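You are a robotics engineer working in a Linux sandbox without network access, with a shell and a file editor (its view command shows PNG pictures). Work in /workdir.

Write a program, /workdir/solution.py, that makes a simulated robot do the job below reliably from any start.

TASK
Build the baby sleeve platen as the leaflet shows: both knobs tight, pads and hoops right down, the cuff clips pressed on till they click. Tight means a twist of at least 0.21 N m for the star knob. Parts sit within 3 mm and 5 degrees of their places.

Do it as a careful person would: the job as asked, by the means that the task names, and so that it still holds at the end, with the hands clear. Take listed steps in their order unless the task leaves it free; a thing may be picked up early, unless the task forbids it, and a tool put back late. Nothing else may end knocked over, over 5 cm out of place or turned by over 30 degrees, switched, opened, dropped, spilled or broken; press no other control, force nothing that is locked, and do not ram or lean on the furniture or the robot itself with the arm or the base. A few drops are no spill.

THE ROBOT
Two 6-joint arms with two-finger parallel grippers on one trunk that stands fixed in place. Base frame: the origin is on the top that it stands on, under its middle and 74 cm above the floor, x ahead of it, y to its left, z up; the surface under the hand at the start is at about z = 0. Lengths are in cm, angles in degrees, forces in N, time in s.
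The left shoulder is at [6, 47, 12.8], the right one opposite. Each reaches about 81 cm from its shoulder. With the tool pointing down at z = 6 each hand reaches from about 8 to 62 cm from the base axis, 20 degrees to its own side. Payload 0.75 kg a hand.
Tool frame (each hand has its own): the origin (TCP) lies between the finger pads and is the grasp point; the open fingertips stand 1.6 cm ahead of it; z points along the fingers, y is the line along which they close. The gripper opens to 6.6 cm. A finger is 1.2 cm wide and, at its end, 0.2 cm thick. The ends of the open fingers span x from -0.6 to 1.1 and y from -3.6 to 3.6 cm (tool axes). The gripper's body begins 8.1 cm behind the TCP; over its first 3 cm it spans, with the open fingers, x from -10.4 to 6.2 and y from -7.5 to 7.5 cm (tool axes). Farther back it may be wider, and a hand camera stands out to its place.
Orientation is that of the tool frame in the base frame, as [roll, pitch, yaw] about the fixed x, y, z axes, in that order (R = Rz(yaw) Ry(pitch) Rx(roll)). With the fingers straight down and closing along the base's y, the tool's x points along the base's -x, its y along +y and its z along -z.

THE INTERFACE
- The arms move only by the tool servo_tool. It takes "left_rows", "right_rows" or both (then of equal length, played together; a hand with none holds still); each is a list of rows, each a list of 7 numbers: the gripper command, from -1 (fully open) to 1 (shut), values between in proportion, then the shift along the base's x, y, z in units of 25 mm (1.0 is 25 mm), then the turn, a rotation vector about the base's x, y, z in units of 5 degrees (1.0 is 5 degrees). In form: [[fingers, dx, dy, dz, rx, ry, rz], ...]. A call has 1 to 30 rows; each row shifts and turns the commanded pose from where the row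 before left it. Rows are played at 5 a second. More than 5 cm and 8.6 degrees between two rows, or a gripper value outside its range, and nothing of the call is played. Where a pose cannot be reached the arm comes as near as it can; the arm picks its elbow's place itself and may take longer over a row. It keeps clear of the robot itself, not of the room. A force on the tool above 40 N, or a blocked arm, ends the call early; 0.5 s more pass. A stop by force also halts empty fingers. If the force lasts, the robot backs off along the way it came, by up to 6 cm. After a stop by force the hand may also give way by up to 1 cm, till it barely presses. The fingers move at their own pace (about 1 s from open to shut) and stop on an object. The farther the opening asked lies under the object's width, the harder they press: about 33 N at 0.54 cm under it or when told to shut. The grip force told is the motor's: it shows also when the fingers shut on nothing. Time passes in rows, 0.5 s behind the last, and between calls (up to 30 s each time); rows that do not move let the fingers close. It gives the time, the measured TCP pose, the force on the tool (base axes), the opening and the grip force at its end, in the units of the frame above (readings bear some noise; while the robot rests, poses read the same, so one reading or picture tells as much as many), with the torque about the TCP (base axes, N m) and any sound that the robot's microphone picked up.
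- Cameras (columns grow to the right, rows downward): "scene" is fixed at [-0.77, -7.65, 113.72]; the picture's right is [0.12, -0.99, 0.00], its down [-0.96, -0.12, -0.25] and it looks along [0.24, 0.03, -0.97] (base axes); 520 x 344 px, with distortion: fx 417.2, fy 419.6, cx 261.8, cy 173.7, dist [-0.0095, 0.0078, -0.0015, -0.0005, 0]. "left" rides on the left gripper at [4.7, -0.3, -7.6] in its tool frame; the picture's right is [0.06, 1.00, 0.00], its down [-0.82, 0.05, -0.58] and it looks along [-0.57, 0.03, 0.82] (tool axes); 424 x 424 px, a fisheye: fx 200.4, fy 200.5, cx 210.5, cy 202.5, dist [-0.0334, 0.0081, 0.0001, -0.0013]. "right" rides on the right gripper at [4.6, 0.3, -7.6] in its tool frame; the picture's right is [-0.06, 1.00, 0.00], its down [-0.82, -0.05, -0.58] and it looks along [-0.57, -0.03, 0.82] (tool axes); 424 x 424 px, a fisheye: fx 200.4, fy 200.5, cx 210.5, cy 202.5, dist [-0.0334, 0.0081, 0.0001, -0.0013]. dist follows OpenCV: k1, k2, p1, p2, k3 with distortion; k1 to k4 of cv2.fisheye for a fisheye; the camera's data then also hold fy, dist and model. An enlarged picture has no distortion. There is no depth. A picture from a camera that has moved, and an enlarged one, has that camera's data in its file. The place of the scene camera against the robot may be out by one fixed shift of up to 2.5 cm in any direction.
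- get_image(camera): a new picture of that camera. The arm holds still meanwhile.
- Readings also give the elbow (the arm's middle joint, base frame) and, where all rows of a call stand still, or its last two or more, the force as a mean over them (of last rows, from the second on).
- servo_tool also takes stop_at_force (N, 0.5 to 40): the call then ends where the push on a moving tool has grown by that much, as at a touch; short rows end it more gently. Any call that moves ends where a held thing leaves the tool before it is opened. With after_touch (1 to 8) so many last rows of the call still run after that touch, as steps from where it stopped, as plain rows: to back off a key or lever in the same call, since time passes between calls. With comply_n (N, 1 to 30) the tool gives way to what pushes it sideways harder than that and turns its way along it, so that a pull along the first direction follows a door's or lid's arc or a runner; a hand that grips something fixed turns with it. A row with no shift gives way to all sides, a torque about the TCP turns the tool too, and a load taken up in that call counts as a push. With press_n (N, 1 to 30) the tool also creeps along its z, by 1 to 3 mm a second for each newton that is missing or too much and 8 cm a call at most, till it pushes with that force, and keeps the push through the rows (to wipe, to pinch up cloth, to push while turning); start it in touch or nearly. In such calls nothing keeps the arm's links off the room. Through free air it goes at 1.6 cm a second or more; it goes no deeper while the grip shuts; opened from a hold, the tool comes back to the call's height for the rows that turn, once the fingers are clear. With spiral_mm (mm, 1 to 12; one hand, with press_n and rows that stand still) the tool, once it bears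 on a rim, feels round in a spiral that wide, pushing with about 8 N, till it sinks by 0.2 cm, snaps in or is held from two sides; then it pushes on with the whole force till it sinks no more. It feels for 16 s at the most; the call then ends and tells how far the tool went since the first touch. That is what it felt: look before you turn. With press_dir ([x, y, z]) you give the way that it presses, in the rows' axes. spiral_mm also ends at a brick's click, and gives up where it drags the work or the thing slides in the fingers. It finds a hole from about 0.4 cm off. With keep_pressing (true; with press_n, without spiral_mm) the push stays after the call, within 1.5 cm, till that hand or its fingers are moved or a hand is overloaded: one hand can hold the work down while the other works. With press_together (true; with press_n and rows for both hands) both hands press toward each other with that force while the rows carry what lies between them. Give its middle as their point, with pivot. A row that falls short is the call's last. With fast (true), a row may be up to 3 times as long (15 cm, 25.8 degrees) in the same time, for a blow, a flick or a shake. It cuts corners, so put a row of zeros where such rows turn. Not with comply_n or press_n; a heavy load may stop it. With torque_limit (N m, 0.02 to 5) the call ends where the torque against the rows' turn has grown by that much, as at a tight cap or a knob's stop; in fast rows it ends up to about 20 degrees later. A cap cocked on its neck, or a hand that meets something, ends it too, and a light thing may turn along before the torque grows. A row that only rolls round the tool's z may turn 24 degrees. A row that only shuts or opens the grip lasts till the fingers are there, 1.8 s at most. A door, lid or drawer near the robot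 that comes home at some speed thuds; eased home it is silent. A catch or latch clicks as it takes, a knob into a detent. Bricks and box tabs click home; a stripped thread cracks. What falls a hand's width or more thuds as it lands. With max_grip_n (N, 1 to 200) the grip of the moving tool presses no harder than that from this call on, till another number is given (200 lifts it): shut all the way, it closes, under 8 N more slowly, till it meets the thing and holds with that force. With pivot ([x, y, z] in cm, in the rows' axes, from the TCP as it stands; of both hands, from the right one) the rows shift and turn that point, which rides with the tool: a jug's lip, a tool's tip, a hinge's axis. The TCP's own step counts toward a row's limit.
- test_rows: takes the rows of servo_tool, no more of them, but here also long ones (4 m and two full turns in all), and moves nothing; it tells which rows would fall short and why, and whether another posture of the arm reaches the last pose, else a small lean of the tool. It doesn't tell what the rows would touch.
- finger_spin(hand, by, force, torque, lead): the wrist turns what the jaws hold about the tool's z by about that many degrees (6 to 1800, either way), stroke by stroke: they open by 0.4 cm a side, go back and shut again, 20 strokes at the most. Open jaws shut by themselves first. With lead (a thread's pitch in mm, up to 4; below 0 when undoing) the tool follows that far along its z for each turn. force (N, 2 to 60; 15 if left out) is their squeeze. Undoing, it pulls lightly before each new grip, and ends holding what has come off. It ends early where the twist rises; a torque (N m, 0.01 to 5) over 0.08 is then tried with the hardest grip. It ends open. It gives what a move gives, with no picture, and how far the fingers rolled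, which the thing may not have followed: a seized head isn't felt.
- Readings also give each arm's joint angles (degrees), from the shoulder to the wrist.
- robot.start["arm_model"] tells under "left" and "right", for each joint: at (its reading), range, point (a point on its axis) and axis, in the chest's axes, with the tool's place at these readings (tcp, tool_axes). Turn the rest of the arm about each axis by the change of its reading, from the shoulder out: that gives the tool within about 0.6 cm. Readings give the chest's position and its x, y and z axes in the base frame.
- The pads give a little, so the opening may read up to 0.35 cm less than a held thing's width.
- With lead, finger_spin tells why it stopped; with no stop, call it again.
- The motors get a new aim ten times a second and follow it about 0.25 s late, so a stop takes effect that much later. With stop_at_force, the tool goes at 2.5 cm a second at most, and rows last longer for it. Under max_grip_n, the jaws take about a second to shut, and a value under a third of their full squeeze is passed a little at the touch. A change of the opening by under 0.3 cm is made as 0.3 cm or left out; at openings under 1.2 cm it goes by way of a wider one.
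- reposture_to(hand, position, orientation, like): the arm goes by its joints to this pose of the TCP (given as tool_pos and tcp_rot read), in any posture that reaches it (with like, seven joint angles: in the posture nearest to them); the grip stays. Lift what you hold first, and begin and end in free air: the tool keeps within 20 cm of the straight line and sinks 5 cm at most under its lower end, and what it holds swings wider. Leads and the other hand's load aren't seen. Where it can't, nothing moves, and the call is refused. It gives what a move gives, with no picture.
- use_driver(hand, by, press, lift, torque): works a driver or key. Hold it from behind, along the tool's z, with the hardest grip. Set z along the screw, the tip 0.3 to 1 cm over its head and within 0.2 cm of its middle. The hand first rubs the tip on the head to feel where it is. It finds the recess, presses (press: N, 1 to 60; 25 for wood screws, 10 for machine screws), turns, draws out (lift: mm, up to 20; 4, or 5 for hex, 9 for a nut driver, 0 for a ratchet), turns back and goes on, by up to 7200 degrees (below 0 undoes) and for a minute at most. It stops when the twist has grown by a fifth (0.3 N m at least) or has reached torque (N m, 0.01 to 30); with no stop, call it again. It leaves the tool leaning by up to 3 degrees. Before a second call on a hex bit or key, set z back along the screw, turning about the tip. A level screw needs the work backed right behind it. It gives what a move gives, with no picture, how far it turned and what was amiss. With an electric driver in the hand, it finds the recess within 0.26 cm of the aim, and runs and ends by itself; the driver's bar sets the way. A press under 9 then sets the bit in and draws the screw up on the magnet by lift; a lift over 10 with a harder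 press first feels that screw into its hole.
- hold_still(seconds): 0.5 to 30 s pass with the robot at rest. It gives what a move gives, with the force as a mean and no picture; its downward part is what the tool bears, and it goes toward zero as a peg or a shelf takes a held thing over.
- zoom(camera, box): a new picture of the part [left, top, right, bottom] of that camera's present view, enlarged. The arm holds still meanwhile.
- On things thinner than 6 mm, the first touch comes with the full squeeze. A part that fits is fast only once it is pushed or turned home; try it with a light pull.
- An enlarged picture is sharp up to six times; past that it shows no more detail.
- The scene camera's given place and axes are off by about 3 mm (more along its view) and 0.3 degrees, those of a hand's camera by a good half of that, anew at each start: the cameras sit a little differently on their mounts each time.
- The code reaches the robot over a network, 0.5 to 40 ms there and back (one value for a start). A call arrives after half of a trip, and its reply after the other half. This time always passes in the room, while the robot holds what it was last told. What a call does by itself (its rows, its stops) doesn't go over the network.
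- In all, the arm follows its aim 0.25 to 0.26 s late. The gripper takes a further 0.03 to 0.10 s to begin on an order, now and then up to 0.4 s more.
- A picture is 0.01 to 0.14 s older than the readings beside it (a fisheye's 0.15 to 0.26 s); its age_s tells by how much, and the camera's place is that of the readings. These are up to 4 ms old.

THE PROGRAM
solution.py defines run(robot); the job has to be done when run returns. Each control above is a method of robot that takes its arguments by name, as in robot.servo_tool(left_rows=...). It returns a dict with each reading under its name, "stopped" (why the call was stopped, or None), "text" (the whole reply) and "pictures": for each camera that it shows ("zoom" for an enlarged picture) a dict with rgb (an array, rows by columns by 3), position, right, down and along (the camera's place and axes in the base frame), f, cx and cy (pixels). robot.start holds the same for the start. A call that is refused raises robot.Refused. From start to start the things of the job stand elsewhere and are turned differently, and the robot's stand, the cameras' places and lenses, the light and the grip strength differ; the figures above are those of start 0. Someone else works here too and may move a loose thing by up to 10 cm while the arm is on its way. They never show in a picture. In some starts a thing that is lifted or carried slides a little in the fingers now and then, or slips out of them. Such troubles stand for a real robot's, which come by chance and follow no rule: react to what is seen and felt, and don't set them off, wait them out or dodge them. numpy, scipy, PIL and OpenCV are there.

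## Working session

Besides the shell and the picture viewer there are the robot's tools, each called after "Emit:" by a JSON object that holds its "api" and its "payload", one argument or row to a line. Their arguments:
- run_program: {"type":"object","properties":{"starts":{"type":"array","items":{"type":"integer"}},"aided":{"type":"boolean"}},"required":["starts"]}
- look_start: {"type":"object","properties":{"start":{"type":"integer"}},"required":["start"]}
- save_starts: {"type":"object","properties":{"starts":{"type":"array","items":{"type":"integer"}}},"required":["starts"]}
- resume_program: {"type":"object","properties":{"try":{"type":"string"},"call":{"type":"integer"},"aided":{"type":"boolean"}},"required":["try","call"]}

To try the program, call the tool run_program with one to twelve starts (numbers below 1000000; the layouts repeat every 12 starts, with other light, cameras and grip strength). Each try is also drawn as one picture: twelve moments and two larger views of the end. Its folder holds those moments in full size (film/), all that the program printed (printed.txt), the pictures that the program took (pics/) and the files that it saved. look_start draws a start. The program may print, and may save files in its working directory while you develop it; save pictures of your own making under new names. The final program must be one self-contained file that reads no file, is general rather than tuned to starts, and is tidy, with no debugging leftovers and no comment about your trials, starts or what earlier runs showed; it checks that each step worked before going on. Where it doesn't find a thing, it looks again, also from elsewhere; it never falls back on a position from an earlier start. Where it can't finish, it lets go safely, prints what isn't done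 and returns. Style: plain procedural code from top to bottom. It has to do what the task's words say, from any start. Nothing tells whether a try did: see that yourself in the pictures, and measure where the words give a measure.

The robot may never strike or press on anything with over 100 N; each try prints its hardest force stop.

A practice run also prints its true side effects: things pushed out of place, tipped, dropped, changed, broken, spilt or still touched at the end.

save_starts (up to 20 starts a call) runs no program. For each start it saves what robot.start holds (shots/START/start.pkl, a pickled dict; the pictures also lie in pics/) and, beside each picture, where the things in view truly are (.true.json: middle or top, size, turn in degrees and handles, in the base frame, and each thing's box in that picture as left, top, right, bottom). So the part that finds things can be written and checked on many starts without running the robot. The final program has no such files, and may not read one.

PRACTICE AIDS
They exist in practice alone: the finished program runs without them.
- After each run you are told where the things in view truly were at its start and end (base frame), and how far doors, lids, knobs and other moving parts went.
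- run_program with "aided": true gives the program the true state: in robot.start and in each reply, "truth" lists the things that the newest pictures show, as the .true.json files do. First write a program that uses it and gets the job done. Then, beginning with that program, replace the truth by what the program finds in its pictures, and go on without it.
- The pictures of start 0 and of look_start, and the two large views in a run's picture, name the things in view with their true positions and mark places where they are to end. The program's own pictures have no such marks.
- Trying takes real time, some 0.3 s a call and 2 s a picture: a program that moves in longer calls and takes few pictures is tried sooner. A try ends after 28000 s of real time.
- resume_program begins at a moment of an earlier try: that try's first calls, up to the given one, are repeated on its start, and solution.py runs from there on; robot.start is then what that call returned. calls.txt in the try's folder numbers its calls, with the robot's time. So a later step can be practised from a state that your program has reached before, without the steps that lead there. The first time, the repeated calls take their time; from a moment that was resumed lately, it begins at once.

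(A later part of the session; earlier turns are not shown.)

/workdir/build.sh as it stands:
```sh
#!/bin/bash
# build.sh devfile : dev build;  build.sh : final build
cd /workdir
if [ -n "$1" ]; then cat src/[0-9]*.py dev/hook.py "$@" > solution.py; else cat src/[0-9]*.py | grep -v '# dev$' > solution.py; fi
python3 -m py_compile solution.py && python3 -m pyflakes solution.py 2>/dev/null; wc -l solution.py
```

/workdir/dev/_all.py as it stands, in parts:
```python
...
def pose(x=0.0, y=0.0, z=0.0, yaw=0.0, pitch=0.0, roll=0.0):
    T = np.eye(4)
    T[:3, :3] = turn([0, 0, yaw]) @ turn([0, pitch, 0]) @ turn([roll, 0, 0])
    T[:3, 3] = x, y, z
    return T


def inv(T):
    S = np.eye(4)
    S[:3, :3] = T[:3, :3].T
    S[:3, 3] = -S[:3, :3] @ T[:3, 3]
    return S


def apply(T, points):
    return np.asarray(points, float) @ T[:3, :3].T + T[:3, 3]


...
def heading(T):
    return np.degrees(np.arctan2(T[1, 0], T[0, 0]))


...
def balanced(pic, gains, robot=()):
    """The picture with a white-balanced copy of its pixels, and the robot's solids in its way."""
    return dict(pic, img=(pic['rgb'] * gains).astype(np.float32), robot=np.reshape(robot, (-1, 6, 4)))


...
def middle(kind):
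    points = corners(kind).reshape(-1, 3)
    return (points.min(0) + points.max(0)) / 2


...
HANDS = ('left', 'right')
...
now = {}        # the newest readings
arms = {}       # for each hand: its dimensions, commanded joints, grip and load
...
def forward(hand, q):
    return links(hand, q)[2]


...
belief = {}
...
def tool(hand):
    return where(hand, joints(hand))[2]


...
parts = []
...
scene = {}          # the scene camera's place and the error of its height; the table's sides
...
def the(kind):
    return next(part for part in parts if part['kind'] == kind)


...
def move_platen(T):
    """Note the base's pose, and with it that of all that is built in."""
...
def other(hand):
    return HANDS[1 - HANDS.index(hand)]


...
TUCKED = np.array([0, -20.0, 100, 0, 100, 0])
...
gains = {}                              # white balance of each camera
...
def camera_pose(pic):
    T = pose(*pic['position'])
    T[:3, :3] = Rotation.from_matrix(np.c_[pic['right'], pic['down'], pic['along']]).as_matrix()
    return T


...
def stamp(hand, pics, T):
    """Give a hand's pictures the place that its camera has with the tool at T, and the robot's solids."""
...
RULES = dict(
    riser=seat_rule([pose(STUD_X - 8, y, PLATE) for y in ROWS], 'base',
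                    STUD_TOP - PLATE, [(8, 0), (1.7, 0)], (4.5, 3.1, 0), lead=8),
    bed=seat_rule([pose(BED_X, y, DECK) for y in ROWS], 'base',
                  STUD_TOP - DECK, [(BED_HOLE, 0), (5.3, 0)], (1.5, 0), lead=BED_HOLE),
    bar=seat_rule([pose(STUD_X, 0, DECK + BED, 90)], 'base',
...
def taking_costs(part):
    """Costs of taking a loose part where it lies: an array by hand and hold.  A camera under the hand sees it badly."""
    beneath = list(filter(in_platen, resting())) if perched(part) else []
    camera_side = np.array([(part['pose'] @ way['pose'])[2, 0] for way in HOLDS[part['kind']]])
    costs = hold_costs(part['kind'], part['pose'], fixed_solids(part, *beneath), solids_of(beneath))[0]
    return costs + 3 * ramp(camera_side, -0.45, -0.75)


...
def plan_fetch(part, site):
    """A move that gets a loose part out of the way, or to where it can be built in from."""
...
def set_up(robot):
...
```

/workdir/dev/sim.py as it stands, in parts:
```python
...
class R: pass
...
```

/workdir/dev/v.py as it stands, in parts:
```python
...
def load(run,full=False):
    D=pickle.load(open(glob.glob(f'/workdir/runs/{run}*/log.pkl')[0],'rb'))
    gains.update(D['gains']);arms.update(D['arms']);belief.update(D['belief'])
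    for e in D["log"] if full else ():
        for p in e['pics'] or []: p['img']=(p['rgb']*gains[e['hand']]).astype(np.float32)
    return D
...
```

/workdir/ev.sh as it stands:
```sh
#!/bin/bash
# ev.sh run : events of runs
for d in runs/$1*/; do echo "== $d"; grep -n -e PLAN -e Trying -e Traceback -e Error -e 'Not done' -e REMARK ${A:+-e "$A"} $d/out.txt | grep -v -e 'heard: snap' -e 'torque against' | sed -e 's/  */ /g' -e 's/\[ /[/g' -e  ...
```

View /workdir/runs/058_start72/film.png

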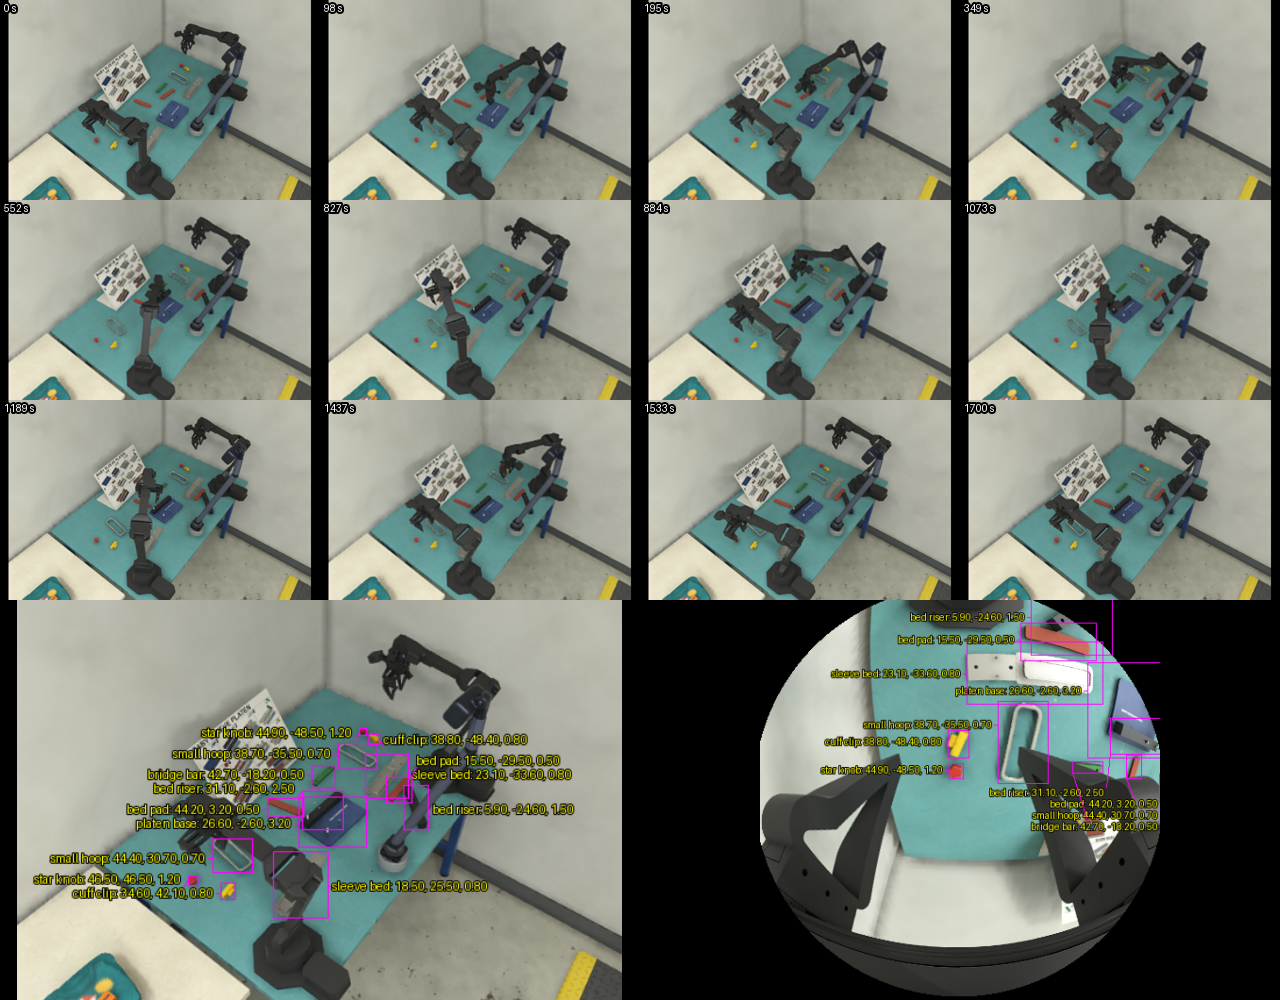

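```bash
cd /workdir; ls runs/058_start72; ls runs/058_start72/pics | wc -l; head -5 runs/058_start72/calls.txt; W=140 ./ev.sh 050 | head -60; sed -n 60,140p dev/hook.py; cat dev/e14.py dev/opt.py
```

```text
calls.txt
film
film.png
pics
printed.txt
solution.py
830
1 2.4 s servo_tool
2 4.2 s servo_tool
3 4.2 s get_image
4 4.2 s zoom
5 4.3 s zoom
== runs/050_start60/
114:pad R 0 >[30. -48. 0.] 13.7 t 93.6; 161:base R rake [26.2 -3.6 0. ] 10.1 t 152.6; 207:riser R rake [4.7 -25.3 0. ] 8.9 t 227.2; 255:riser L 7 t272.6; 367:riser R 9 t401.8; 477:bed R 7 t511.7; 573:bed L 9 t598.6; 671:bar R 8 t695.7; 771:knob L 0 t792.0; 883: REMARK L [-66. 21. 90. -1. 66. -93.] [-0.4 0.9 0.5 0.8 0.2 -24.3] stopped in row 6 (left hand): the torque grew by the amount asked; th; 
918:knob R 12 >[15. 12. 0.] 22.1 t 1151.4; 970:knob L 0 t1201.6; 1082: REMARK L [-57. 31. 75. -0. 73. -94.] [-0.5 0.8 0.7 1. 0. -28.1] stopped in row 7 (left hand): the torque grew by the amount asked; the; 
1123:pad R 0 t1604.5; 1212:pad L 8 t1679.0; 1301:hoop R 7 t1764.4; 1391:hoop L 9 t1855.7; 1479:hoop R ('fasten', 5) [0. 0. 0.] 1.6 t 1964.4; 1539:clip R 23 >[27. -48. 0.] 15.3 t 2004.8; 1586:clip R 0 t2055.7; 1679:clip L 29 >[27. 34.8 0.8] 25.2 t 2180.6; 1726:clip L 23 >[27. 36. 0.] 14.4 t 2234.0; 1774:clip L 0 t2275.8; 
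== runs/050_start64/
113:bed L rake [11.7 28.2 0. ] 15.8 t 92.5; 140:Trying again: the hand can't get to the bed; 
143:bed L rake [11.9 27.8 0. ] 16.9 t 117.5; 191:bed L rake [14.3 31.8 0. ] 9.7 t 160.8; 237:bed R rake [13.8 -24.3 0. ] 7.6 t 205.5; 279:bed R rake [17.1 -21.9 0. ] 4.8 t 247.4; 322:riser R 7 t290.1; 353: REMARK R [44. -2. 119. -2. 62. 128.] [-0. 8.2 6.1 -0.1 -13.3 1.1] stopped in row 6 (right hand): the held thing L the tool; the command; 
354:Trying again: stopped in row 6 (R hand): the held thing L the tool; the commanded pose is now the measured one; 
364:riser R 0 t326.8; 477:riser L 2 t450.6; 590:bed L 0 t560.2; 687:bed R 1 t643.4; 786:bar L 7 t750.3; 889:knob R 11 >[33. -45. 0.] 15.3 t 886.7; 937:knob R 0 t931.9; 1040: REMARK R [63. 31. 74. -1. 76. 140.] [0.7 -0.4 2.6 -1.5 -2.4 -261.1] stopped in row 24 (right hand): the torque grew by the amount aske; 
1081:knob L 6 >[39. 0. 0.] 18.9 t 1309.2; 1138:knob R 0 t1356.5; 1245: REMARK R [73. 25. 84. -0. 73. 144.] [1. -0.6 2.5 -2.1 -2.4 -266.5] stopped in row 25 (right hand): the torque grew by the amount asked; 
1280:pad L 7 t1682.2; 1372:pad R 4 t1761.1; 1465:hoop L 7 t1844.5; 1554:hoop R 4 t1965.5; 1646:clip L 23 >[27. 36. 0.] 14.3 t 2098.8; 1695:clip L 3 t2153.4; 1814:clip R 27 >[27. -46.2 0.8] 27.6 t 2281.6; 1861:clip R 23 >[27. -45. 0.] 17.1 t 2331.5; 1908:clip R 0 t2372.8; 1943: REMARK R [39. 2. 103. -3. 75. 41.] [-36.2 -28.5 34.6 0.8 -8. -129.3] heard: thud | stopped in row 14 (right hand): the held thing L th; 
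1944:Trying again: stopped in row 14 (R hand): the held thing L the tool; the commanded pose is now the measured one; 
1953:clip R 3 t2404.9; 
== runs/050_start66/
200:riser R 0 >[24. -48. 0.] 12.3 t 180.4; 252:bar R 0 >[48. -48. 0.] 15.9 t 250.1; 298:pad R 0 >[48. -36. 0.] 14.6 t 313.3; 347:base R rake [26.8 -17.8 0. ] 9.4 t 388.2; 399:riser R 0 t459.0; 512:riser R 7 t570.2; 622:bed R 0 t675.8; 722:bed L 8 >[21. 0. 0.] 15.9 t 764.4; 767:bed R 0 t809.7; 866:bar R 0 t944.0; 964:knob R 0 t1061.0; 1069: REMARK R [44. 16. 97. -1. 68. 5.] [-0.4 -0.5 2.3 1.2 -2.1 -124.6] stopped in row 27 (right hand): the torque grew by the amount asked;; 
1110:knob L 0 >[27. 0. 0.] 15.3 t 1436.4; 1161:knob R 0 t1484.0; 1267: REMARK R [53. 27. 81. -1. 74. 17.] [-0.3 -0.6 2.9 1.2 -2.5 -137.3] stopped in row 28 (right hand): the torque grew by the amount asked; 
1314:pad R 0 t1895.3; 1405:pad R 4 t1982.6; 1494:hoop R 0 t2104.6; 1513: REMARK R [23. 12. 115. 0. 51. 129.] [0.2 0.7 0.1 -0.1 -0.2 0.3] stopped in row 3 (right hand): the force on the tool passed its limit ; 
1514:Trying again: stopped in row 3 (R hand): the force on the tool passed its limit at 42 N ; 
1517:hoop R 7 t2125.8; 1610:hoop L 7 >[27. 3. 0.] 15.6 t 2210.6; 1659:hoop R 7 t2261.1; 1751:clip R 23 >[27. -48. 0.] 13.5 t 2356.1; 1800:clip R 0 t2408.5; 1893:clip L 23 >[27. 0. 0.] 16.2 t 2521.5; 1945:clip R 3 t2574.3; 
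== runs/050_start67/
113:pad R 0 >[24. -27. 0.] 14.2 t 91.2; 160:base L rake [24. 4.8 0. ] 10.0 t 149.0; 208:riser L rake [9.1 26.8 0. ] 6.9 t 219.9; 253:bed R rake [15.5 -25.6 0. ] 6.2 t 264.7; 298:riser L 16 t311.7; 411:riser R 2 t461.9; 520:bed L 0 t571.7; 621:bed R 0 t680.9; 657: REMARK R [66. 57. 18. -1. 110. 119.] [-1.4 -70. 111.3 0.1 -44.6 -167.6] right : row 24 (row 24: the arm is stretched; short by 0.7 cm a; 
726:bar R 2 >[42. -3. 0.] 23.2 t 799.8; 775:bar L 1 t836.6; 872:knob L 0 t930.9; 978: REMARK L [-57. 10. 106. 0. 64. 164.] [0.7 -0.1 1.4 -1.2 -1.1 -287.7] stopped in row 29 (left hand): the torque grew by the amount asked; 
1013:knob R 7 >[42. 0. 0.] 27.7 t 1275.7; 1048: REMARK R [2. -3. 74. 1. 110. 36.] [-0.6 27.9 7.6 11.5 -18.3 -2.2] heard: thud | stopped in row 8 (right hand): the held thing L the to; 
1049:Trying again: stopped in row 8 (R hand): the held thing L the tool; the commanded pose is now the measured one; 
1058:knob R 29 >[14.3 -25.2 1.2] 34.9 t 1310.1; 1105:knob L 26 >[24. 36. 0.] 22.8 t 1379.4; 1154:knob L 0 t1437.0; 1260: REMARK L [-71. 9. 108. 0. 63. 155.] [0.8 0. 1.2 -1.4 -0.9 -277.3] stopped in row 28 (left hand): the torque grew by the amount asked; ; 
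1295:pad R 0 t1763.8; 1413:pad L 7 t1921.6; 1507:hoop R 0 t2039.2; 1596:hoop L 0 t2125.6; 1689:clip L 23 >[27. 36. 0.] 14.6 t 2241.6; 1736:clip L 0 t2290.9; 1852:clip R 13 >[26. -45.6 0.8] 28.1 t 2440.3; 1899:clip R 23 >[27. -45. 0.] 17.5 t 2481.7; 1945:clip R 2 t2522.7; 
    if len(MARKS) > STOP_AFTER or name == STOP_AT:
        raise Stop()


def restore(robot):
    D = pickle.loads(zlib.decompress(base64.b64decode(STATE)))
    now.update(D['now']); now.update(robot.start)
    for a in D['arms'].values():
        a['lens']['rgb'] = np.zeros(a['lens']['rgb'], np.uint8)
    arms.update(D['arms']); belief.update(D['belief']); parts[:] = D['parts']; gains.update(D['gains']); scene.update(D['scene'])
    CALLS[0] = D['calls']
    if len(belief['doubt']) == 26: belief['doubt'] = np.pad(belief['doubt'], (0, 3)); unsettle(.5)
    for p in parts: p.setdefault('home', True); p.setdefault('sway', 0.0); p.setdefault('tries', 0); p.setdefault('fast', False); p.setdefault('source', None); p.setdefault('moves', 0)
    for a in arms.values(): a.setdefault('busy', False)
    return D['extra']


def show(*hands):
    print('   NOW', [l for l in now['text'].split('\n') if not l.startswith(('left_', 'right_', 'chest', 't:'))], *[(now[h + '_wrist_force'], now[h + '_ft_torque'], now[h + '_grip_width']) for h in hands])


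def truths(robot, cam, kind=''):
    T = now.get('truth')
    for t in ((T['things'] if isinstance(T, dict) else T) if T else []):
        if kind in t['name'].split()[-1]:
            print('   TRUE', t['name'], t['centre'], t['yaw'], t['tilt'], t['foot_top_z'])


def remarks(hand):
    lines = [l for l in now['text'].split('\n') if l.strip() and not l.startswith(('left_', 'right_', 'chest', 't:', 'left joints allow', 'right joints allow', 'stops so far'))]
    if lines:
        print('   REMARK', hand, joints(hand).round(), (arms[hand]['aim'] - joints(hand)).round(1), ' | '.join(lines)[:400])
job = run


def run(robot):
    import sys
    global set_up
    robot = Counted(robot)
    out, sys.stdout = sys.stdout, open('out.txt', 'w', buffering=1)
    if 'STATE' in globals():
        set_up = restore
    try:
        job(robot)
    except Stop:
        pass
    finally:
        save()
        sys.stdout = out
        print('next', next_kind(), [(p['kind'], p['tries']) for p in parts if p['kind'] in RULES and not (p['home'] and p['tries'] == 1)])
PATIENCE = 10
```

```bash
cd /workdir; cat dev/sim.py; ls shots | tr '\n' ' '
```

```text
# offline planner test: sim.py [layouts...]
import sys,glob,pickle,json,time,os
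src=''.join(open(f).read() for f in sorted(glob.glob('/workdir/src/[0-9]*.py')))
src='\n'.join(l for l in src.split('\n') if not l.endswith('# dev') or (os.environ.get('V') and 'record(' not in l))
exec(compile(src,'/workdir/dev/_all.py','exec'));open('/workdir/dev/_all.py','w').write(src)
np.set_printoptions(suppress=True,precision=1,linewidth=200)
class R: pass
def layout(k):
    T={}
    for f in glob.glob(f'/workdir/shots/{k}/pics/*.true.json'):
        for t in json.load(open(f))['things']: T[(t['name'],tuple(t['centre']))]=t
    out=[]
    for t in T.values():
        kind=t['name'].split()[-1]
        if kind not in SHAPES: continue
        S=pose(yaw=t['yaw']+(90 if kind=='bar' else 0))@SHAPES[kind]['rests'][int(t['tilt']>45)]
        S[:2,3]+=np.array(t['centre'][:2])-apply(S,middle(kind))[:2]
        if kind=='leaflet': S=pose(*t['centre'][:2],0,t['yaw'])@pose(0,-9.65)
        out.append((kind,S))
    if not any(k=='leaflet' for k,_ in out): out.append(('leaflet',pose(55,0,0,-90)))
    return out
def simulate(things,seed=None,start=0):
    r=R();r.start=pickle.load(open(f'/workdir/shots/{start}/start.pkl','rb'));set_up(r);setbacks.clear()
    rng=np.random.default_rng(seed)
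    if seed is not None:
        belief['errors']=rng.normal(size=(2,13))*DOUBT*np.r_[1,1,1,.7,.7,.7,1,1,1,.5,.5,.5,.5]
    for kind,S in things: next(p for p in parts if p['kind']==kind and p['pose'] is None)['pose']=S
    for p in parts:
        while p['pose'] is None:
            S=pose(rng.uniform(20,50),rng.uniform(-50,50),0,rng.uniform(0,360))
            if distances(apply(S,SHAPES[p['kind']]['hull']),fixed_solids()).min()>3: p['pose']=S
    log=[];t0=time.process_time()
    for n in range(40):
        kind=next((k for k in ORDER if free_seats(k)),None)
        if kind is None: return True,log,time.process_time()-t0
        plan=plan_move(kind)
        if plan['cost']==np.inf: log.append('STUCK %s %s'%(kind,[p['pose'][:2,3] for p in loose(kind)]));break
        p=plan['part']
        if 'rake' in plan:
            log.append('RAKE %s %s %.1f@%d %s(%.0f)'%(p['kind'],plan['hand'][0],plan['length'],180.1-lean(plan['touch']),gap(p['pose'],plan['target'])[[0,1,5]],plan['cost']));p['pose']=plan['target']
        elif plan['final']:
            p.update(home=True,seat=plan['target'],pose=the('base')['pose']@plan['target']);log.append('%s%s%.0f'%(p['kind'],plan['hand'][0].upper(),plan['cost']))
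        else:
            log.append('[%s %s %d,%d (%.0f)]'%(p['kind'],plan['hand'][0],*plan['target'][:2,3],plan['cost']));p['pose']=plan['target']
    return False,log,time.process_time()-t0
def random_layout(seed):
    rng=np.random.default_rng(seed);pool={}
    for k in range(12):
        for kind,S in layout(k): pool.setdefault(kind,[]).append(S)
    r=R();r.start=pickle.load(open(f'/workdir/shots/0/start.pkl','rb'));set_up(r)
    while True:
        out=[];solids=trunk_solids()
        for kind,n in KIT.items():
            for j in range(n):
                for _ in range(300):
                    S=pool[kind][rng.integers(len(pool[kind]))]
                    if kind not in('base','leaflet') and rng.random()<.5: S=pose(0,-2*S[1,3])@S@(pose() if lean(S)>10 else pose(yaw=-2*heading(S)))
                    S=moved(S,np.r_[rng.normal(size=2)*(.5 if kind=='leaflet' else 2),0,0,0,(rng.normal()*(2 if kind=='leaflet' else 20))+(180*rng.integers(2) if kind!='leaflet' else 0)])
                    if n==2 and kind!='pad' and (S[1,3]>0)!=j: continue
                    H=apply(S,SHAPES[kind]['hull'])
                    if distances(H,solids).min()>1.5 and H[:,0].min()>-6 and np.abs(H[:,1]).max()<54: break
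                else: break
                out.append((kind,S));solids=np.concatenate([solids,placed(SHAPES[kind]['solids'],S)])
        if len(out)==15: return out
if __name__=='__main__':
    for a in sys.argv[1:]:
        k=int(a);ok,log,t=simulate(random_layout(k) if k>=1000 else layout(k),None if k<12 else k,k if k<1000 else 0)
        print(k,'OK' if ok else 'FAIL','%.0fs'%t,' '.join(log),flush=True)
0 1 10 100 101 102 103 104 105 106 107 108 109 11 110 111 112 113 114 115 116 117 118 119 2 3 4 5 6 7 8 9 
```

View /workdir/runs/058_start68/film.png

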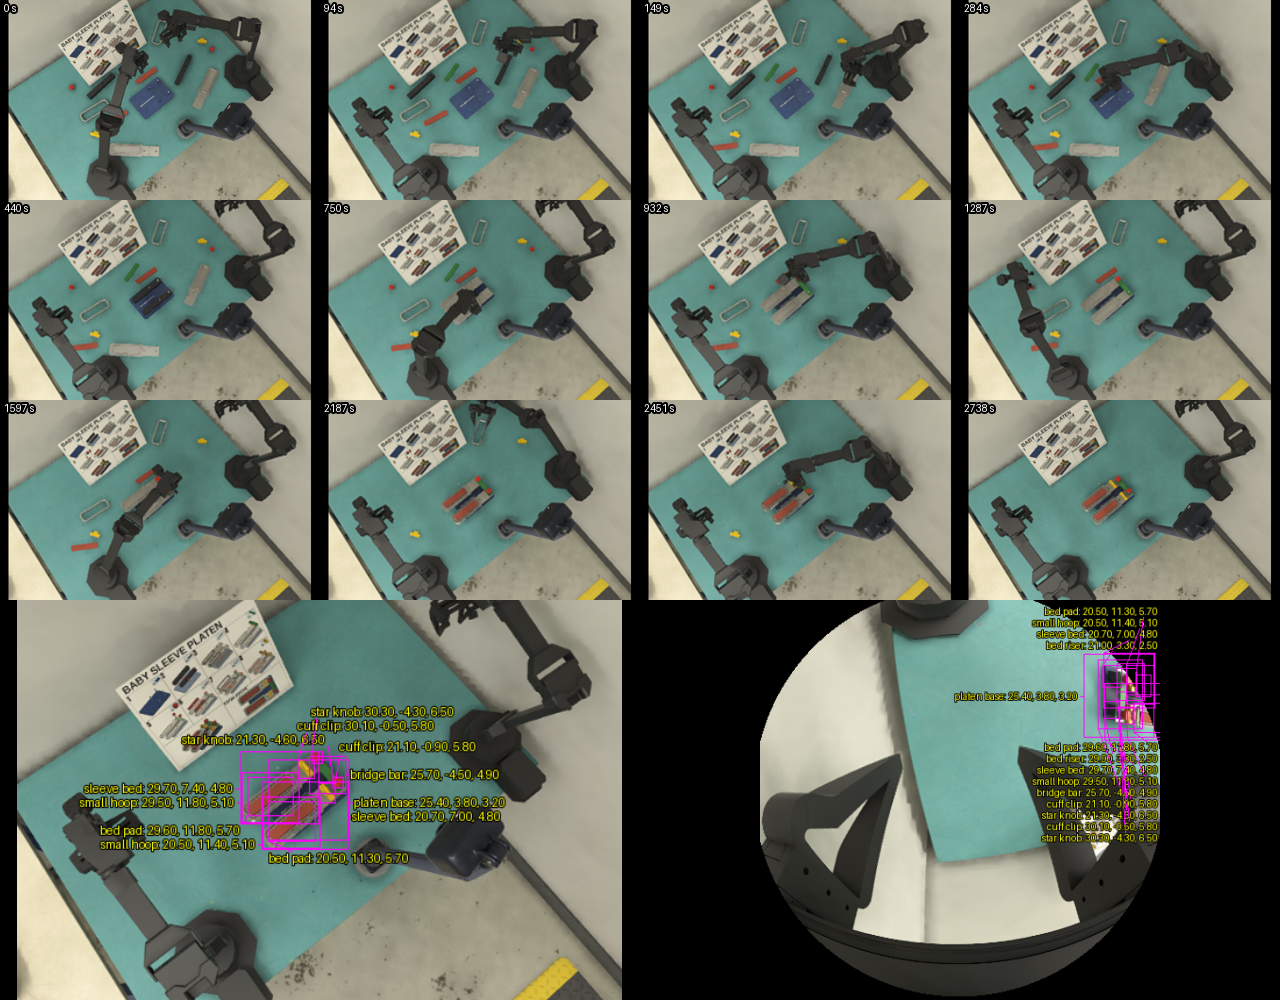

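```bash
cd /workdir; cat > dev/k72.py <<'EOF'
import sys;sys.argv=sys.argv[:1]
exec(open('/workdir/dev/sim.py').read().split("if __name__")[0])
def P(kind,x,y,yaw):
    S=pose(yaw=yaw+(90 if kind=='bar' else 0));S[:2,3]+=np.array([x,y])-apply(S,middle(kind))[:2];return kind,S
things=[P('base',26.6,-2.6,87),P('riser',31.1,-2.6,87),P('bed',18.5,25.5,-81),P('pad',44.2,3.2,-171),P('hoop',44.4,30.7,171),P('riser',5.9,-24.6,-42),P('bed',23.1,-33.6,-85),P('pad',15.5,-29.5,-89),P('hoop',38.7,-35.5,175),P('bar',42.7,-18.2,-180),P('clip',34.6,42.1,-172),P('knob',46.5,46.5,0),P('clip',38.8,-48.4,-112),P('knob',44.9,-48.5,0),('leaflet',pose(55,0,0,-90))]
r=R();r.start=pickle.load(open(f'/workdir/shots/108/start.pkl','rb'));set_up(r)
for kind,S in things: next(p for p in parts if p['kind']==kind and p['pose'] is None)['pose']=S
r0,r1=[p for p in parts if p['kind']=='riser'];r0.update(seat=RULES['riser']['seats'][1],home=True);move_platen(the('base')['pose']);print(r0['pose'][:3,3])
site=the('base')['pose']
def sh(pl): print(pl['cost'],pl.get('hand'),pl.get('hold'),pl.get('length'),pl.get('target',pose())[:2,3],heading(pl.get('target',pose())))
if __name__=='__main__':
    print('taking',taking_costs(r1).min());sh(plan_fetch(r1,site))
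    pad=[p for p in parts if p['kind']=='pad'][1];keep=pad['pose'];pad['pose']=None
    print('taking',taking_costs(r1).min());sh(plan_fetch(r1,site))
EOF
python3 dev/k72.py; V= python3 dev/sim.py 0 108
```

```text
[31.1 -2.6  1. ]
taking 1.535455869443723
15.824184603937997 right 29 None [ 39. -27.] 180.0
taking 1.535455869443723
15.824184603937997 right 29 None [ 39. -27.] 180.0
0 OK 154s [bed l 15,24 (14)] [pad r 15,-27 (14)] RAKE base l 7.5@0 [6.2 4.1 3. ](10) RAKE riser r 7.5@48 [ 5.4  3.2 38. ](12) riserL3 [riser r 39,-27 (16)] riserR5 bedR3 bedL3 [bar r 45,-9 (23)] barL11 knobL3 [knob r 39,12 (24)] knobL4 padR3 padL6 hoopR3 hoopL5 [clip r 27,-48 (19)] clipR5 [clip l 27,34 (25)] [clip l 27,36 (14)] clipL3
108 FAIL 66s [pad r 15,-27 (14)] RAKE base l 7.5@0 [  7.2   0.7 -10.4](10) riserL3 STUCK riser [array([  1.6, -26.8])]
```

```bash
cd /workdir; ls runs/058_start72/pics | grep scene.png | tr '\n' ' '; ls runs/058_start72/pics | tail -30 | tr '\n' ' '; ls dev | tr '\n' ' '
```

```text
000_scene.png 003_scene.png 016_scene.png 029_scene.png 183_scene.png 224_scene.png 236_scene.png 248_scene.png 411_scene.png 423_scene.png 435_scene.png 498_scene.png 510_scene.png 522_scene.png 584_scene.png 596_scene.png 608_scene.png 669_scene.png 681_scene.png 693_scene.png 754_scene.png 766_scene.png 778_scene.png 839_scene.png 851_scene.png 863_scene.png 870_zoom.json 870_zoom.png 871_zoom.json 871_zoom.png 872_zoom.json 872_zoom.png 875_left.json 875_left.png 879_right.json 879_right.png 883_left.json 883_left.png 887_right.json 887_right.png 891_left.json 891_left.png 895_right.json 895_right.png 900_left.json 900_left.png 904_right.json 904_right.png 908_left.json 908_left.png 912_right.json 912_right.png 916_left.json 916_left.png 920_right.json 920_right.png F.pkl _all.py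 b_knob.py b_pad.py b_pad2.py baseT.pkl bedT.pkl bundle.py c0.py drop.py drop2.py e1.py e10.py e11.py e12.py e13.py e14.py e15.py e16.py e17.py e18.py e19.py e2.py e20.py e3.py e4.py e5.py e6.py e7.py e8.py ed.py explib.py f49.pkl g_base.py g_fing.py g_fing2.py g_parts.py geo0.py gl.py hook.py j49.py j49b.py j49c.py k0.py k72.py mark.py names.py opt.py opt4.py ov0.py ov1.py p1.py p10.py p11.py p12.py p13.py p14.py p15.py p16.py p17.py p18.py p19.py p2.py p20.py p21.py p22.py p23.py p24.py p3.py p4.py p5.py p6.py p7.py p8.py p9.py sim.py src_ctx10 src_ctx11 src_ctx12 src_ctx13a src_ctx3 src_ctx4 src_ctx5 src_ctx6 src_ctx7 src_ctx8 src_ctx9 state.py sv.py t1.py t10.py t11.py t12.py t13.py t14.py t15.py t2.py t3.py t4.py t48.py t49.py t49a.py t5.py t52.py t6.py t7.py t8.py t9.py t_find.py t_holes.py t_k.py t_stud0.png t_stud1.png t_wall.py t_wall2.py tidy1.py tries.py v.py v49.pkl vox.py why.py wrap.py x49.py xl.py 
```

```bash
cd /workdir; python3 - <<'EOF'
import cv2,numpy as np
d='runs/058_start72/pics/'
ims=[cv2.imread(d+f'{n}_scene.png') for n in ('000','224','236','248')]
cv2.imwrite('/tmp/v.png',cv2.resize(np.vstack([np.hstack(ims[:2]),np.hstack(ims[2:])]),None,fx=1.4,fy=1.4,interpolation=cv2.INTER_CUBIC))
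ims=[cv2.imread(d+f'{n}_right.png') for n in ('879','887','895','904','912','920')]
cv2.imwrite('/tmp/w.png',np.vstack([np.hstack(ims[:3]),np.hstack(ims[3:])]))
EOF
cat runs/058_start72/pics/224_scene.json; cat runs/058_start72/pics/887_right.json
```

```text
{"position": [-44.63, 98.81, 142.52], "right": [-0.7973, -0.6036, 0.0], "down": [-0.4412, 0.5828, -0.6824], "along": [0.4119, -0.5441, -0.731], "f": 454.5, "cx": 261.8, "cy": 173.7, "fy": 457.1, "dist": [-0.0095, 0.0078, -0.0015, -0.0005, 0], "model": "radial", "age_s": 0.093}{"position": [42.64, -8.86, 28.84], "right": [-0.1364, -0.9905, 0.0207], "down": [-0.7766, 0.1198, 0.6185], "along": [-0.615, 0.0683, -0.7855], "f": 200.4, "cx": 210.5, "cy": 202.5, "fy": 200.5, "dist": [-0.0334, 0.0081, 0.0001, -0.0013], "model": "fisheye", "age_s": 0.235}
```

View /tmp/v.png

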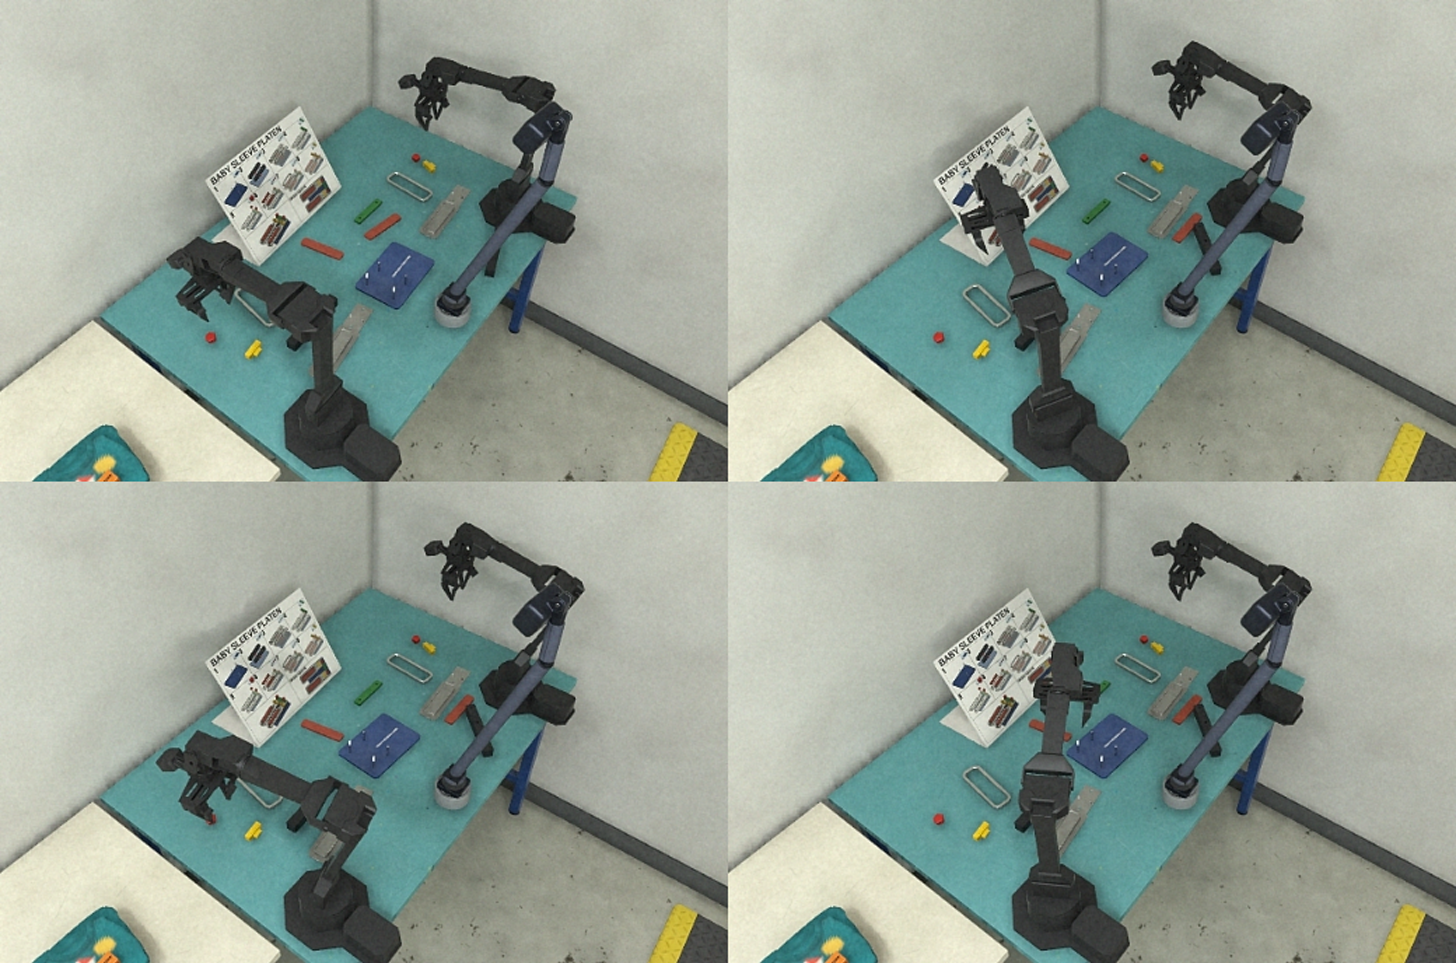

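View /tmp/w.png

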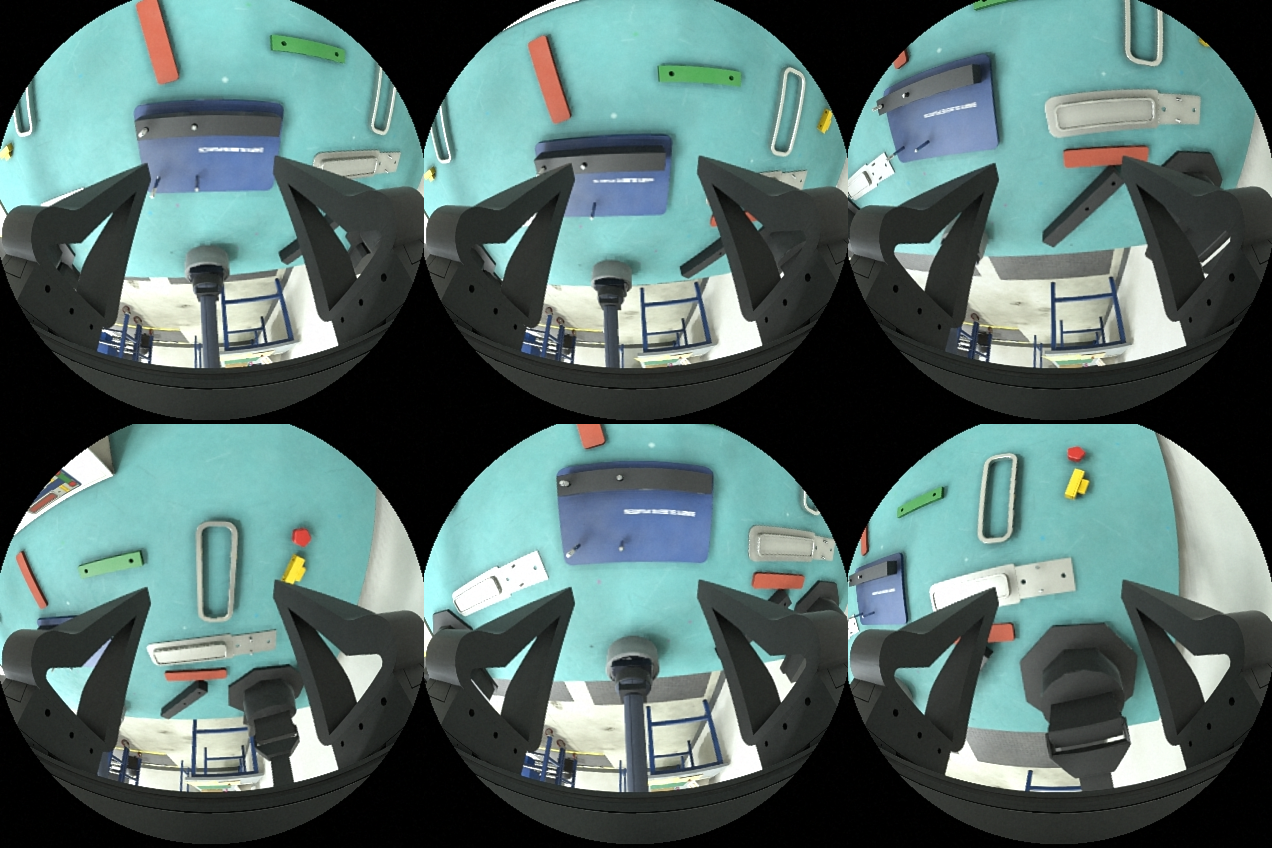

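```bash
cd /workdir; cp solution.py dev/final_058.py; ./build.sh dev/opt.py dev/e14.py; cat dev/e14.py | head -30
```

```text
2751 solution.py
job = run


def run(robot):
    import sys
    global set_up
    robot = Counted(robot)
    out, sys.stdout = sys.stdout, open('out.txt', 'w', buffering=1)
    if 'STATE' in globals():
        set_up = restore
    try:
        job(robot)
    except Stop:
        pass
    finally:
        save()
        sys.stdout = out
        print('next', next_kind(), [(p['kind'], p['tries']) for p in parts if p['kind'] in RULES and not (p['home'] and p['tries'] == 1)])
```

Emit:
{"api": "run_program", "payload": {
  "starts": [72,68]
}}

```text
start 72: the program ran to its end; ended at 2717 s after 1754 calls; force stops 0; side effects: none; picture: runs/059_start72/film.png
truly, at the start (base frame, cm): platen base middle [20.5, -1.9, 3.2], turned 94.0 degrees; bed riser middle [28.1, 26.2, 1.5], turned -87.0 degrees; sleeve bed middle [18.5, 25.5, 0.8], turned -81.0 degrees; bed pad middle [44.2, 3.2, 0.5], turned -171.0 degrees; small hoop middle [44.4, 30.7, 0.7], turned 171.0 degrees; bed riser middle [1.6, -26.8, 1.5], turned -70.0 degrees; sleeve bed middle [23.1, -33.6, 0.8], turned -85.0 degrees; bed pad middle [34.9, -15.5, 0.5], turned -100.0 degrees; small hoop middle [38.7, -35.5, 0.7], turned 175.0 degrees; bridge bar middle [42.7, -18.2, 0.5], turned -180.0 degrees; cuff clip middle [34.6, 42.1, 0.8], turned -172.0 degrees; star knob middle [46.5, 46.5, 1.2], turned -146.0 degrees; cuff clip middle [38.8, -48.4, 0.8], turned -112.0 degrees; star knob middle [44.9, -48.5, 1.2], turned -3.0 degrees; folded teal shirt middle [36.2, 89.7, 6.5], turned -90.0 degrees; orange block middle [31.5, 89.5, 9.1], turned -86.0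 degrees
truly, at the end (base frame, cm): platen base middle [28.8, -2.9, 3.2], turned 83.0 degrees; bed riser middle [24.4, -2.2, 2.5], turned 83.0 degrees; sleeve bed middle [32.9, -6.7, 4.8], turned 83.0 degrees; bed pad middle [32.4, -11.0, 5.7], turned -96.0 degrees; small hoop middle [23.4, -10.0, 5.1], turned 84.0 degrees; bed riser middle [33.3, -3.2, 2.5], turned 83.0 degrees; sleeve bed middle [23.9, -5.7, 4.8], turned 84.0 degrees; bed pad middle [23.5, -10.1, 5.7], turned -97.0 degrees; small hoop middle [32.4, -11.1, 5.1], turned -97.0 degrees; bridge bar middle [29.8, 5.3, 4.9], turned 85.0 degrees; cuff clip middle [33.8, 1.2, 5.8], turned 83.0 degrees; star knob middle [25.3, 5.8, 6.6], turned -57.0 degrees; cuff clip middle [24.8, 2.1, 5.8], turned -97.0 degrees; star knob middle [34.2, 4.8, 6.6], turned 82.0 degrees
next None []

start 68: the program ran to its end; ended at 2323 s after 1516 calls; force stops 0; side effects: none; picture: runs/059_start68/film.png
truly, at the start (base frame, cm): platen base middle [25.5, 3.8, 3.2], turned -87.0 degrees; bed riser middle [48.1, 22.3, 1.5], turned -82.0 degrees; sleeve bed middle [8.2, 28.6, 0.8], turned -130.0 degrees; bed pad middle [28.3, 26.4, 0.5], turned -98.0 degrees; small hoop middle [38.7, 33.1, 0.7], turned -94.0 degrees; bed riser middle [27.5, -20.5, 1.5], turned -63.0 degrees; sleeve bed middle [11.6, -23.9, 0.8], turned 116.0 degrees; bed pad middle [38.0, -1.8, 0.5], turned -90.0 degrees; small hoop middle [55.4, -24.6, 0.7], turned -54.0 degrees; bridge bar middle [44.8, 3.9, 0.5], turned 20.0 degrees; cuff clip middle [27.7, 39.8, 0.8], turned -53.0 degrees; star knob middle [57.6, 35.9, 1.2], turned 55.0 degrees; cuff clip middle [35.4, -41.3, 0.8], turned -43.0 degrees; star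 knob middle [27.3, -42.1, 1.2], turned 5.0 degrees; leaflet middle [63.2, 7.0, 13.3], turned -87.0 degrees
truly, at the end (base frame, cm): platen base middle [25.4, 3.8, 3.2], turned -88.0 degrees; bed riser middle [20.9, 3.3, 2.5], turned -88.0 degrees; sleeve bed middle [29.7, 7.3, 4.8], turned -87.0 degrees; bed pad middle [29.4, 11.7, 5.7], turned 93.0 degrees; small hoop middle [20.5, 11.3, 5.1], turned -88.0 degrees; bed riser middle [30.0, 3.8, 2.5], turned -88.0 degrees; sleeve bed middle [20.7, 6.9, 4.8], turned -88.0 degrees; bed pad middle [20.6, 11.3, 5.7], turned -88.0 degrees; small hoop middle [29.4, 11.6, 5.1], turned -87.0 degrees; bridge bar middle [25.7, -4.4, 4.9], turned -88.0 degrees; cuff clip middle [21.1, -1.0, 5.8], turned 93.0 degrees; star knob middle [21.3, -4.6, 6.6], turned 58.0 degrees; cuff clip middle [30.1, -0.6, 5.8], turned -87.0 degrees; star knob middle [30.3, -4.2, 6.6], turned -18.0 degrees
next None []
```

```bash
cd /workdir; W=140 ./ev.sh 059; cat > dev/r72.py <<'EOF'
import sys,os,json,glob,pickle
os.environ['V']='1';sys.argv=sys.argv[:1]
exec(open('/workdir/dev/sim.py').read().split("if __name__")[0])
exec(open('/workdir/dev/hook.py').read().split('def record')[0])
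def P(kind,x,y,yaw):
    S=pose(yaw=yaw+(90 if kind=='bar' else 0));S[:2,3]+=np.array([x,y])-apply(S,middle(kind))[:2];return kind,S
L=pickle.load(open('/workdir/runs/059_start72/log.pkl','rb'))
for n,(name,call,blob) in enumerate(L['marks']):
    D=pickle.loads(blob)
    if name=='riser held':break
now.update(D['now']);arms.update(D['arms']);belief.update(D['belief']);parts[:]=D['parts'];gains.update(D['gains']);scene.update(D['scene'])
for h in HANDS: arms[h]['load']=None
def load(run,n):
    f=glob.glob(f'/workdir/runs/{run}/pics/{n:03d}_*.png')[0];j=json.load(open(f[:-3]+'json'))
    return dict({k:(np.array(v) if isinstance(v,list) else v) for k,v in j.items()},rgb=cv2.imread(f)[:,:,::-1].copy())
def handpic(run,n,hand):
    p=load(run,n);p0=load(run,0) if 0 else None
    C=CAM[hand];T=camera_pose(p)@inv(C)
    now[hand+'_tool_pos']=T[:3,3];now[hand+'_tcp_rot']=Rotation.from_matrix(T[:3,:3]).as_euler('xyz',degrees=True);now[hand+'_grip_width']=6.6
    o=other(hand);T=forward(o,TUCKED);now[o+'_tool_pos']=T[:3,3];now[o+'_tcp_rot']=Rotation.from_matrix(T[:3,:3]).as_euler('xyz',degrees=True)
    p=balanced(p,gains[hand]);stamp(hand,[p],tool(hand));return p
CAM={}
for h in HANDS:
    j={k:np.array(v) for k,v in json.load(open(f'/workdir/runs/058_start72/pics/000_{h}.json')).items()}
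    s=pickle.load(open('/workdir/shots/0/start.pkl','rb'));r_,p_,y_=s[h+'_tcp_rot']
    CAM[h]=inv(pose(*s[h+'_tool_pos'],y_,p_,r_))@camera_pose(s['pictures'][h])
def record(*a,**k):pass
for p in parts:print(p['kind'],None if p['pose'] is None else (apply(p['pose'],middle(p['kind'])).round(1),round(heading(p['pose']))))
EOF
python3 dev/r72.py
```

```text
== runs/059_start68/
113:pad L 7 >[27. 48. 0.] 12.9 t 93.5; 158:bed R rake [16.8 -22.6 0. ] 3.7 t 132.9; 201:riser R 7 t177.9; 312:riser L 16 t337.3; 424:bed R 23 t488.2; 523:bed L 30 >[15. 27. 0.] 16.1 t 613.0; 542: REMARK L [-70. -23. 157. -19. 40. -101.] [0.1 -3.5 -1.2 2. 4.1 -3. ] left : row 2 (row 2: the arm would meet the robot's body; short by; 
543: REMARK L [-70. -23. 157. -19. 40. -101.] [-0.1 0.5 0.3 0. -0. 0. ] left : row 1 (row 1: the arm would meet the robot's body; short by 0; 
557:Trying again: the hand can't get to the bed; 
560:bed L 36 >[15. 27. 0.] 17.0 t 640.0; 603:bed L 0 t676.5; 701:bar L 7 t764.7; 800:knob R 20 t903.1; 903: REMARK R [62. 33. 71. -2. 80. 82.] [-0.2 -1.6 4.7 -1.1 -5. -197.5] stopped in row 12 (right hand): the torque grew by the amount asked;; 
944:knob L 20 t1247.2; 1049: REMARK L [-74. 41. 57. 0. 80. -92.] [-0.4 0.7 1.1 1. -0.1 -30.8] stopped in row 7 (left hand): the torque grew by the amount asked; th; 
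1089:pad L 0 t1665.1; 1182:pad L 9 t1744.5; 1271:hoop L 7 t1846.7; 1360:hoop R 4 t1926.9; 1448:clip R 23 >[27. -48. 0.] 14.5 t 2024.6; 1493:clip R 0 t2068.6; 1584:clip L 23 >[27. 36. 0.] 16.6 t 2182.7; 1629:clip L 0 t2223.8; 
== runs/059_start72/
197:pad R 7 >[15. -30. 0.] 13.2 t 158.1; 243:base R rake [28.2 -3. 0. ] 10.2 t 215.4; 289:pad R 4 >[33. -48. 0.] 16.8 t 277.1; 336:riser R rake [6.3 -24.9 0. ] 11.9 t 330.8; 526:riser L 7 t535.4; 665:riser R 9 >[51. -48. 0.] 15.7 t 681.5; 718:riser R 0 t726.0; 827:bed R 7 t867.3; 923:bed L 9 t984.1; 1022:bar R 8 t1093.9; 1120:knob L 0 t1183.9; 1225: REMARK L [-66. 25. 85. 2. 72. 105.] [0.7 -1.3 3.8 -1.2 -3.9 -227.7] stopped in row 18 (left hand): the torque grew by the amount asked; 
1258:knob R 107 >[27. 18. 0.] 23.5 t 1505.1; 1311:knob L 0 t1553.0; 1415: REMARK L [-58. 34. 68. 2. 78. 118.] [0.9 -0.9 3.4 -1.3 -3.1 -236.6] stopped in row 19 (left hand): the torque grew by the amount asked; 
1454:pad R 7 t1897.5; 1548:pad R 0 t2011.5; 1636:hoop R 7 t2088.0; 1725:hoop L 9 t2220.1; 1815:clip R 21 >[27. -48. 0.] 16.2 t 2327.6; 1861:clip R 3 t2377.8; 1951:clip L 29 >[27.6 37. 0.8] 25.4 t 2504.2; 1996:clip L 23 >[27. 36. 0.] 14.5 t 2551.5; 2041:clip L 0 t2590.6; 
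base (array([29.4, -3.1,  3.1]), 83)
leaflet (array([58.1, -2.3, -0.2]), -87)
bed (array([ 23.9, -34. ,   0.8]), -85)
bed (array([19.1, 25.5,  0.8]), -81)
hoop (array([45. , 30.5,  0.6]), 171)
hoop (array([ 39.2, -35.5,   0.6]), 176)
riser None
riser (array([28.6, 26.1,  1.5]), -87)
bar (array([ 43.3, -18.3,   0.5]), 90)
pad (array([ 15. , -30. ,   0.4]), 90)
pad (array([ 33. , -48. ,   0.4]), 60)
knob (array([ 45.4, -48.5,   1.1]), 49)
knob (array([47.2, 46.3,  1.1]), 54)
clip (array([35.5, 41.8,  0.8]), -171)
clip (array([ 39.4, -48.4,   0.8]), -114)
```

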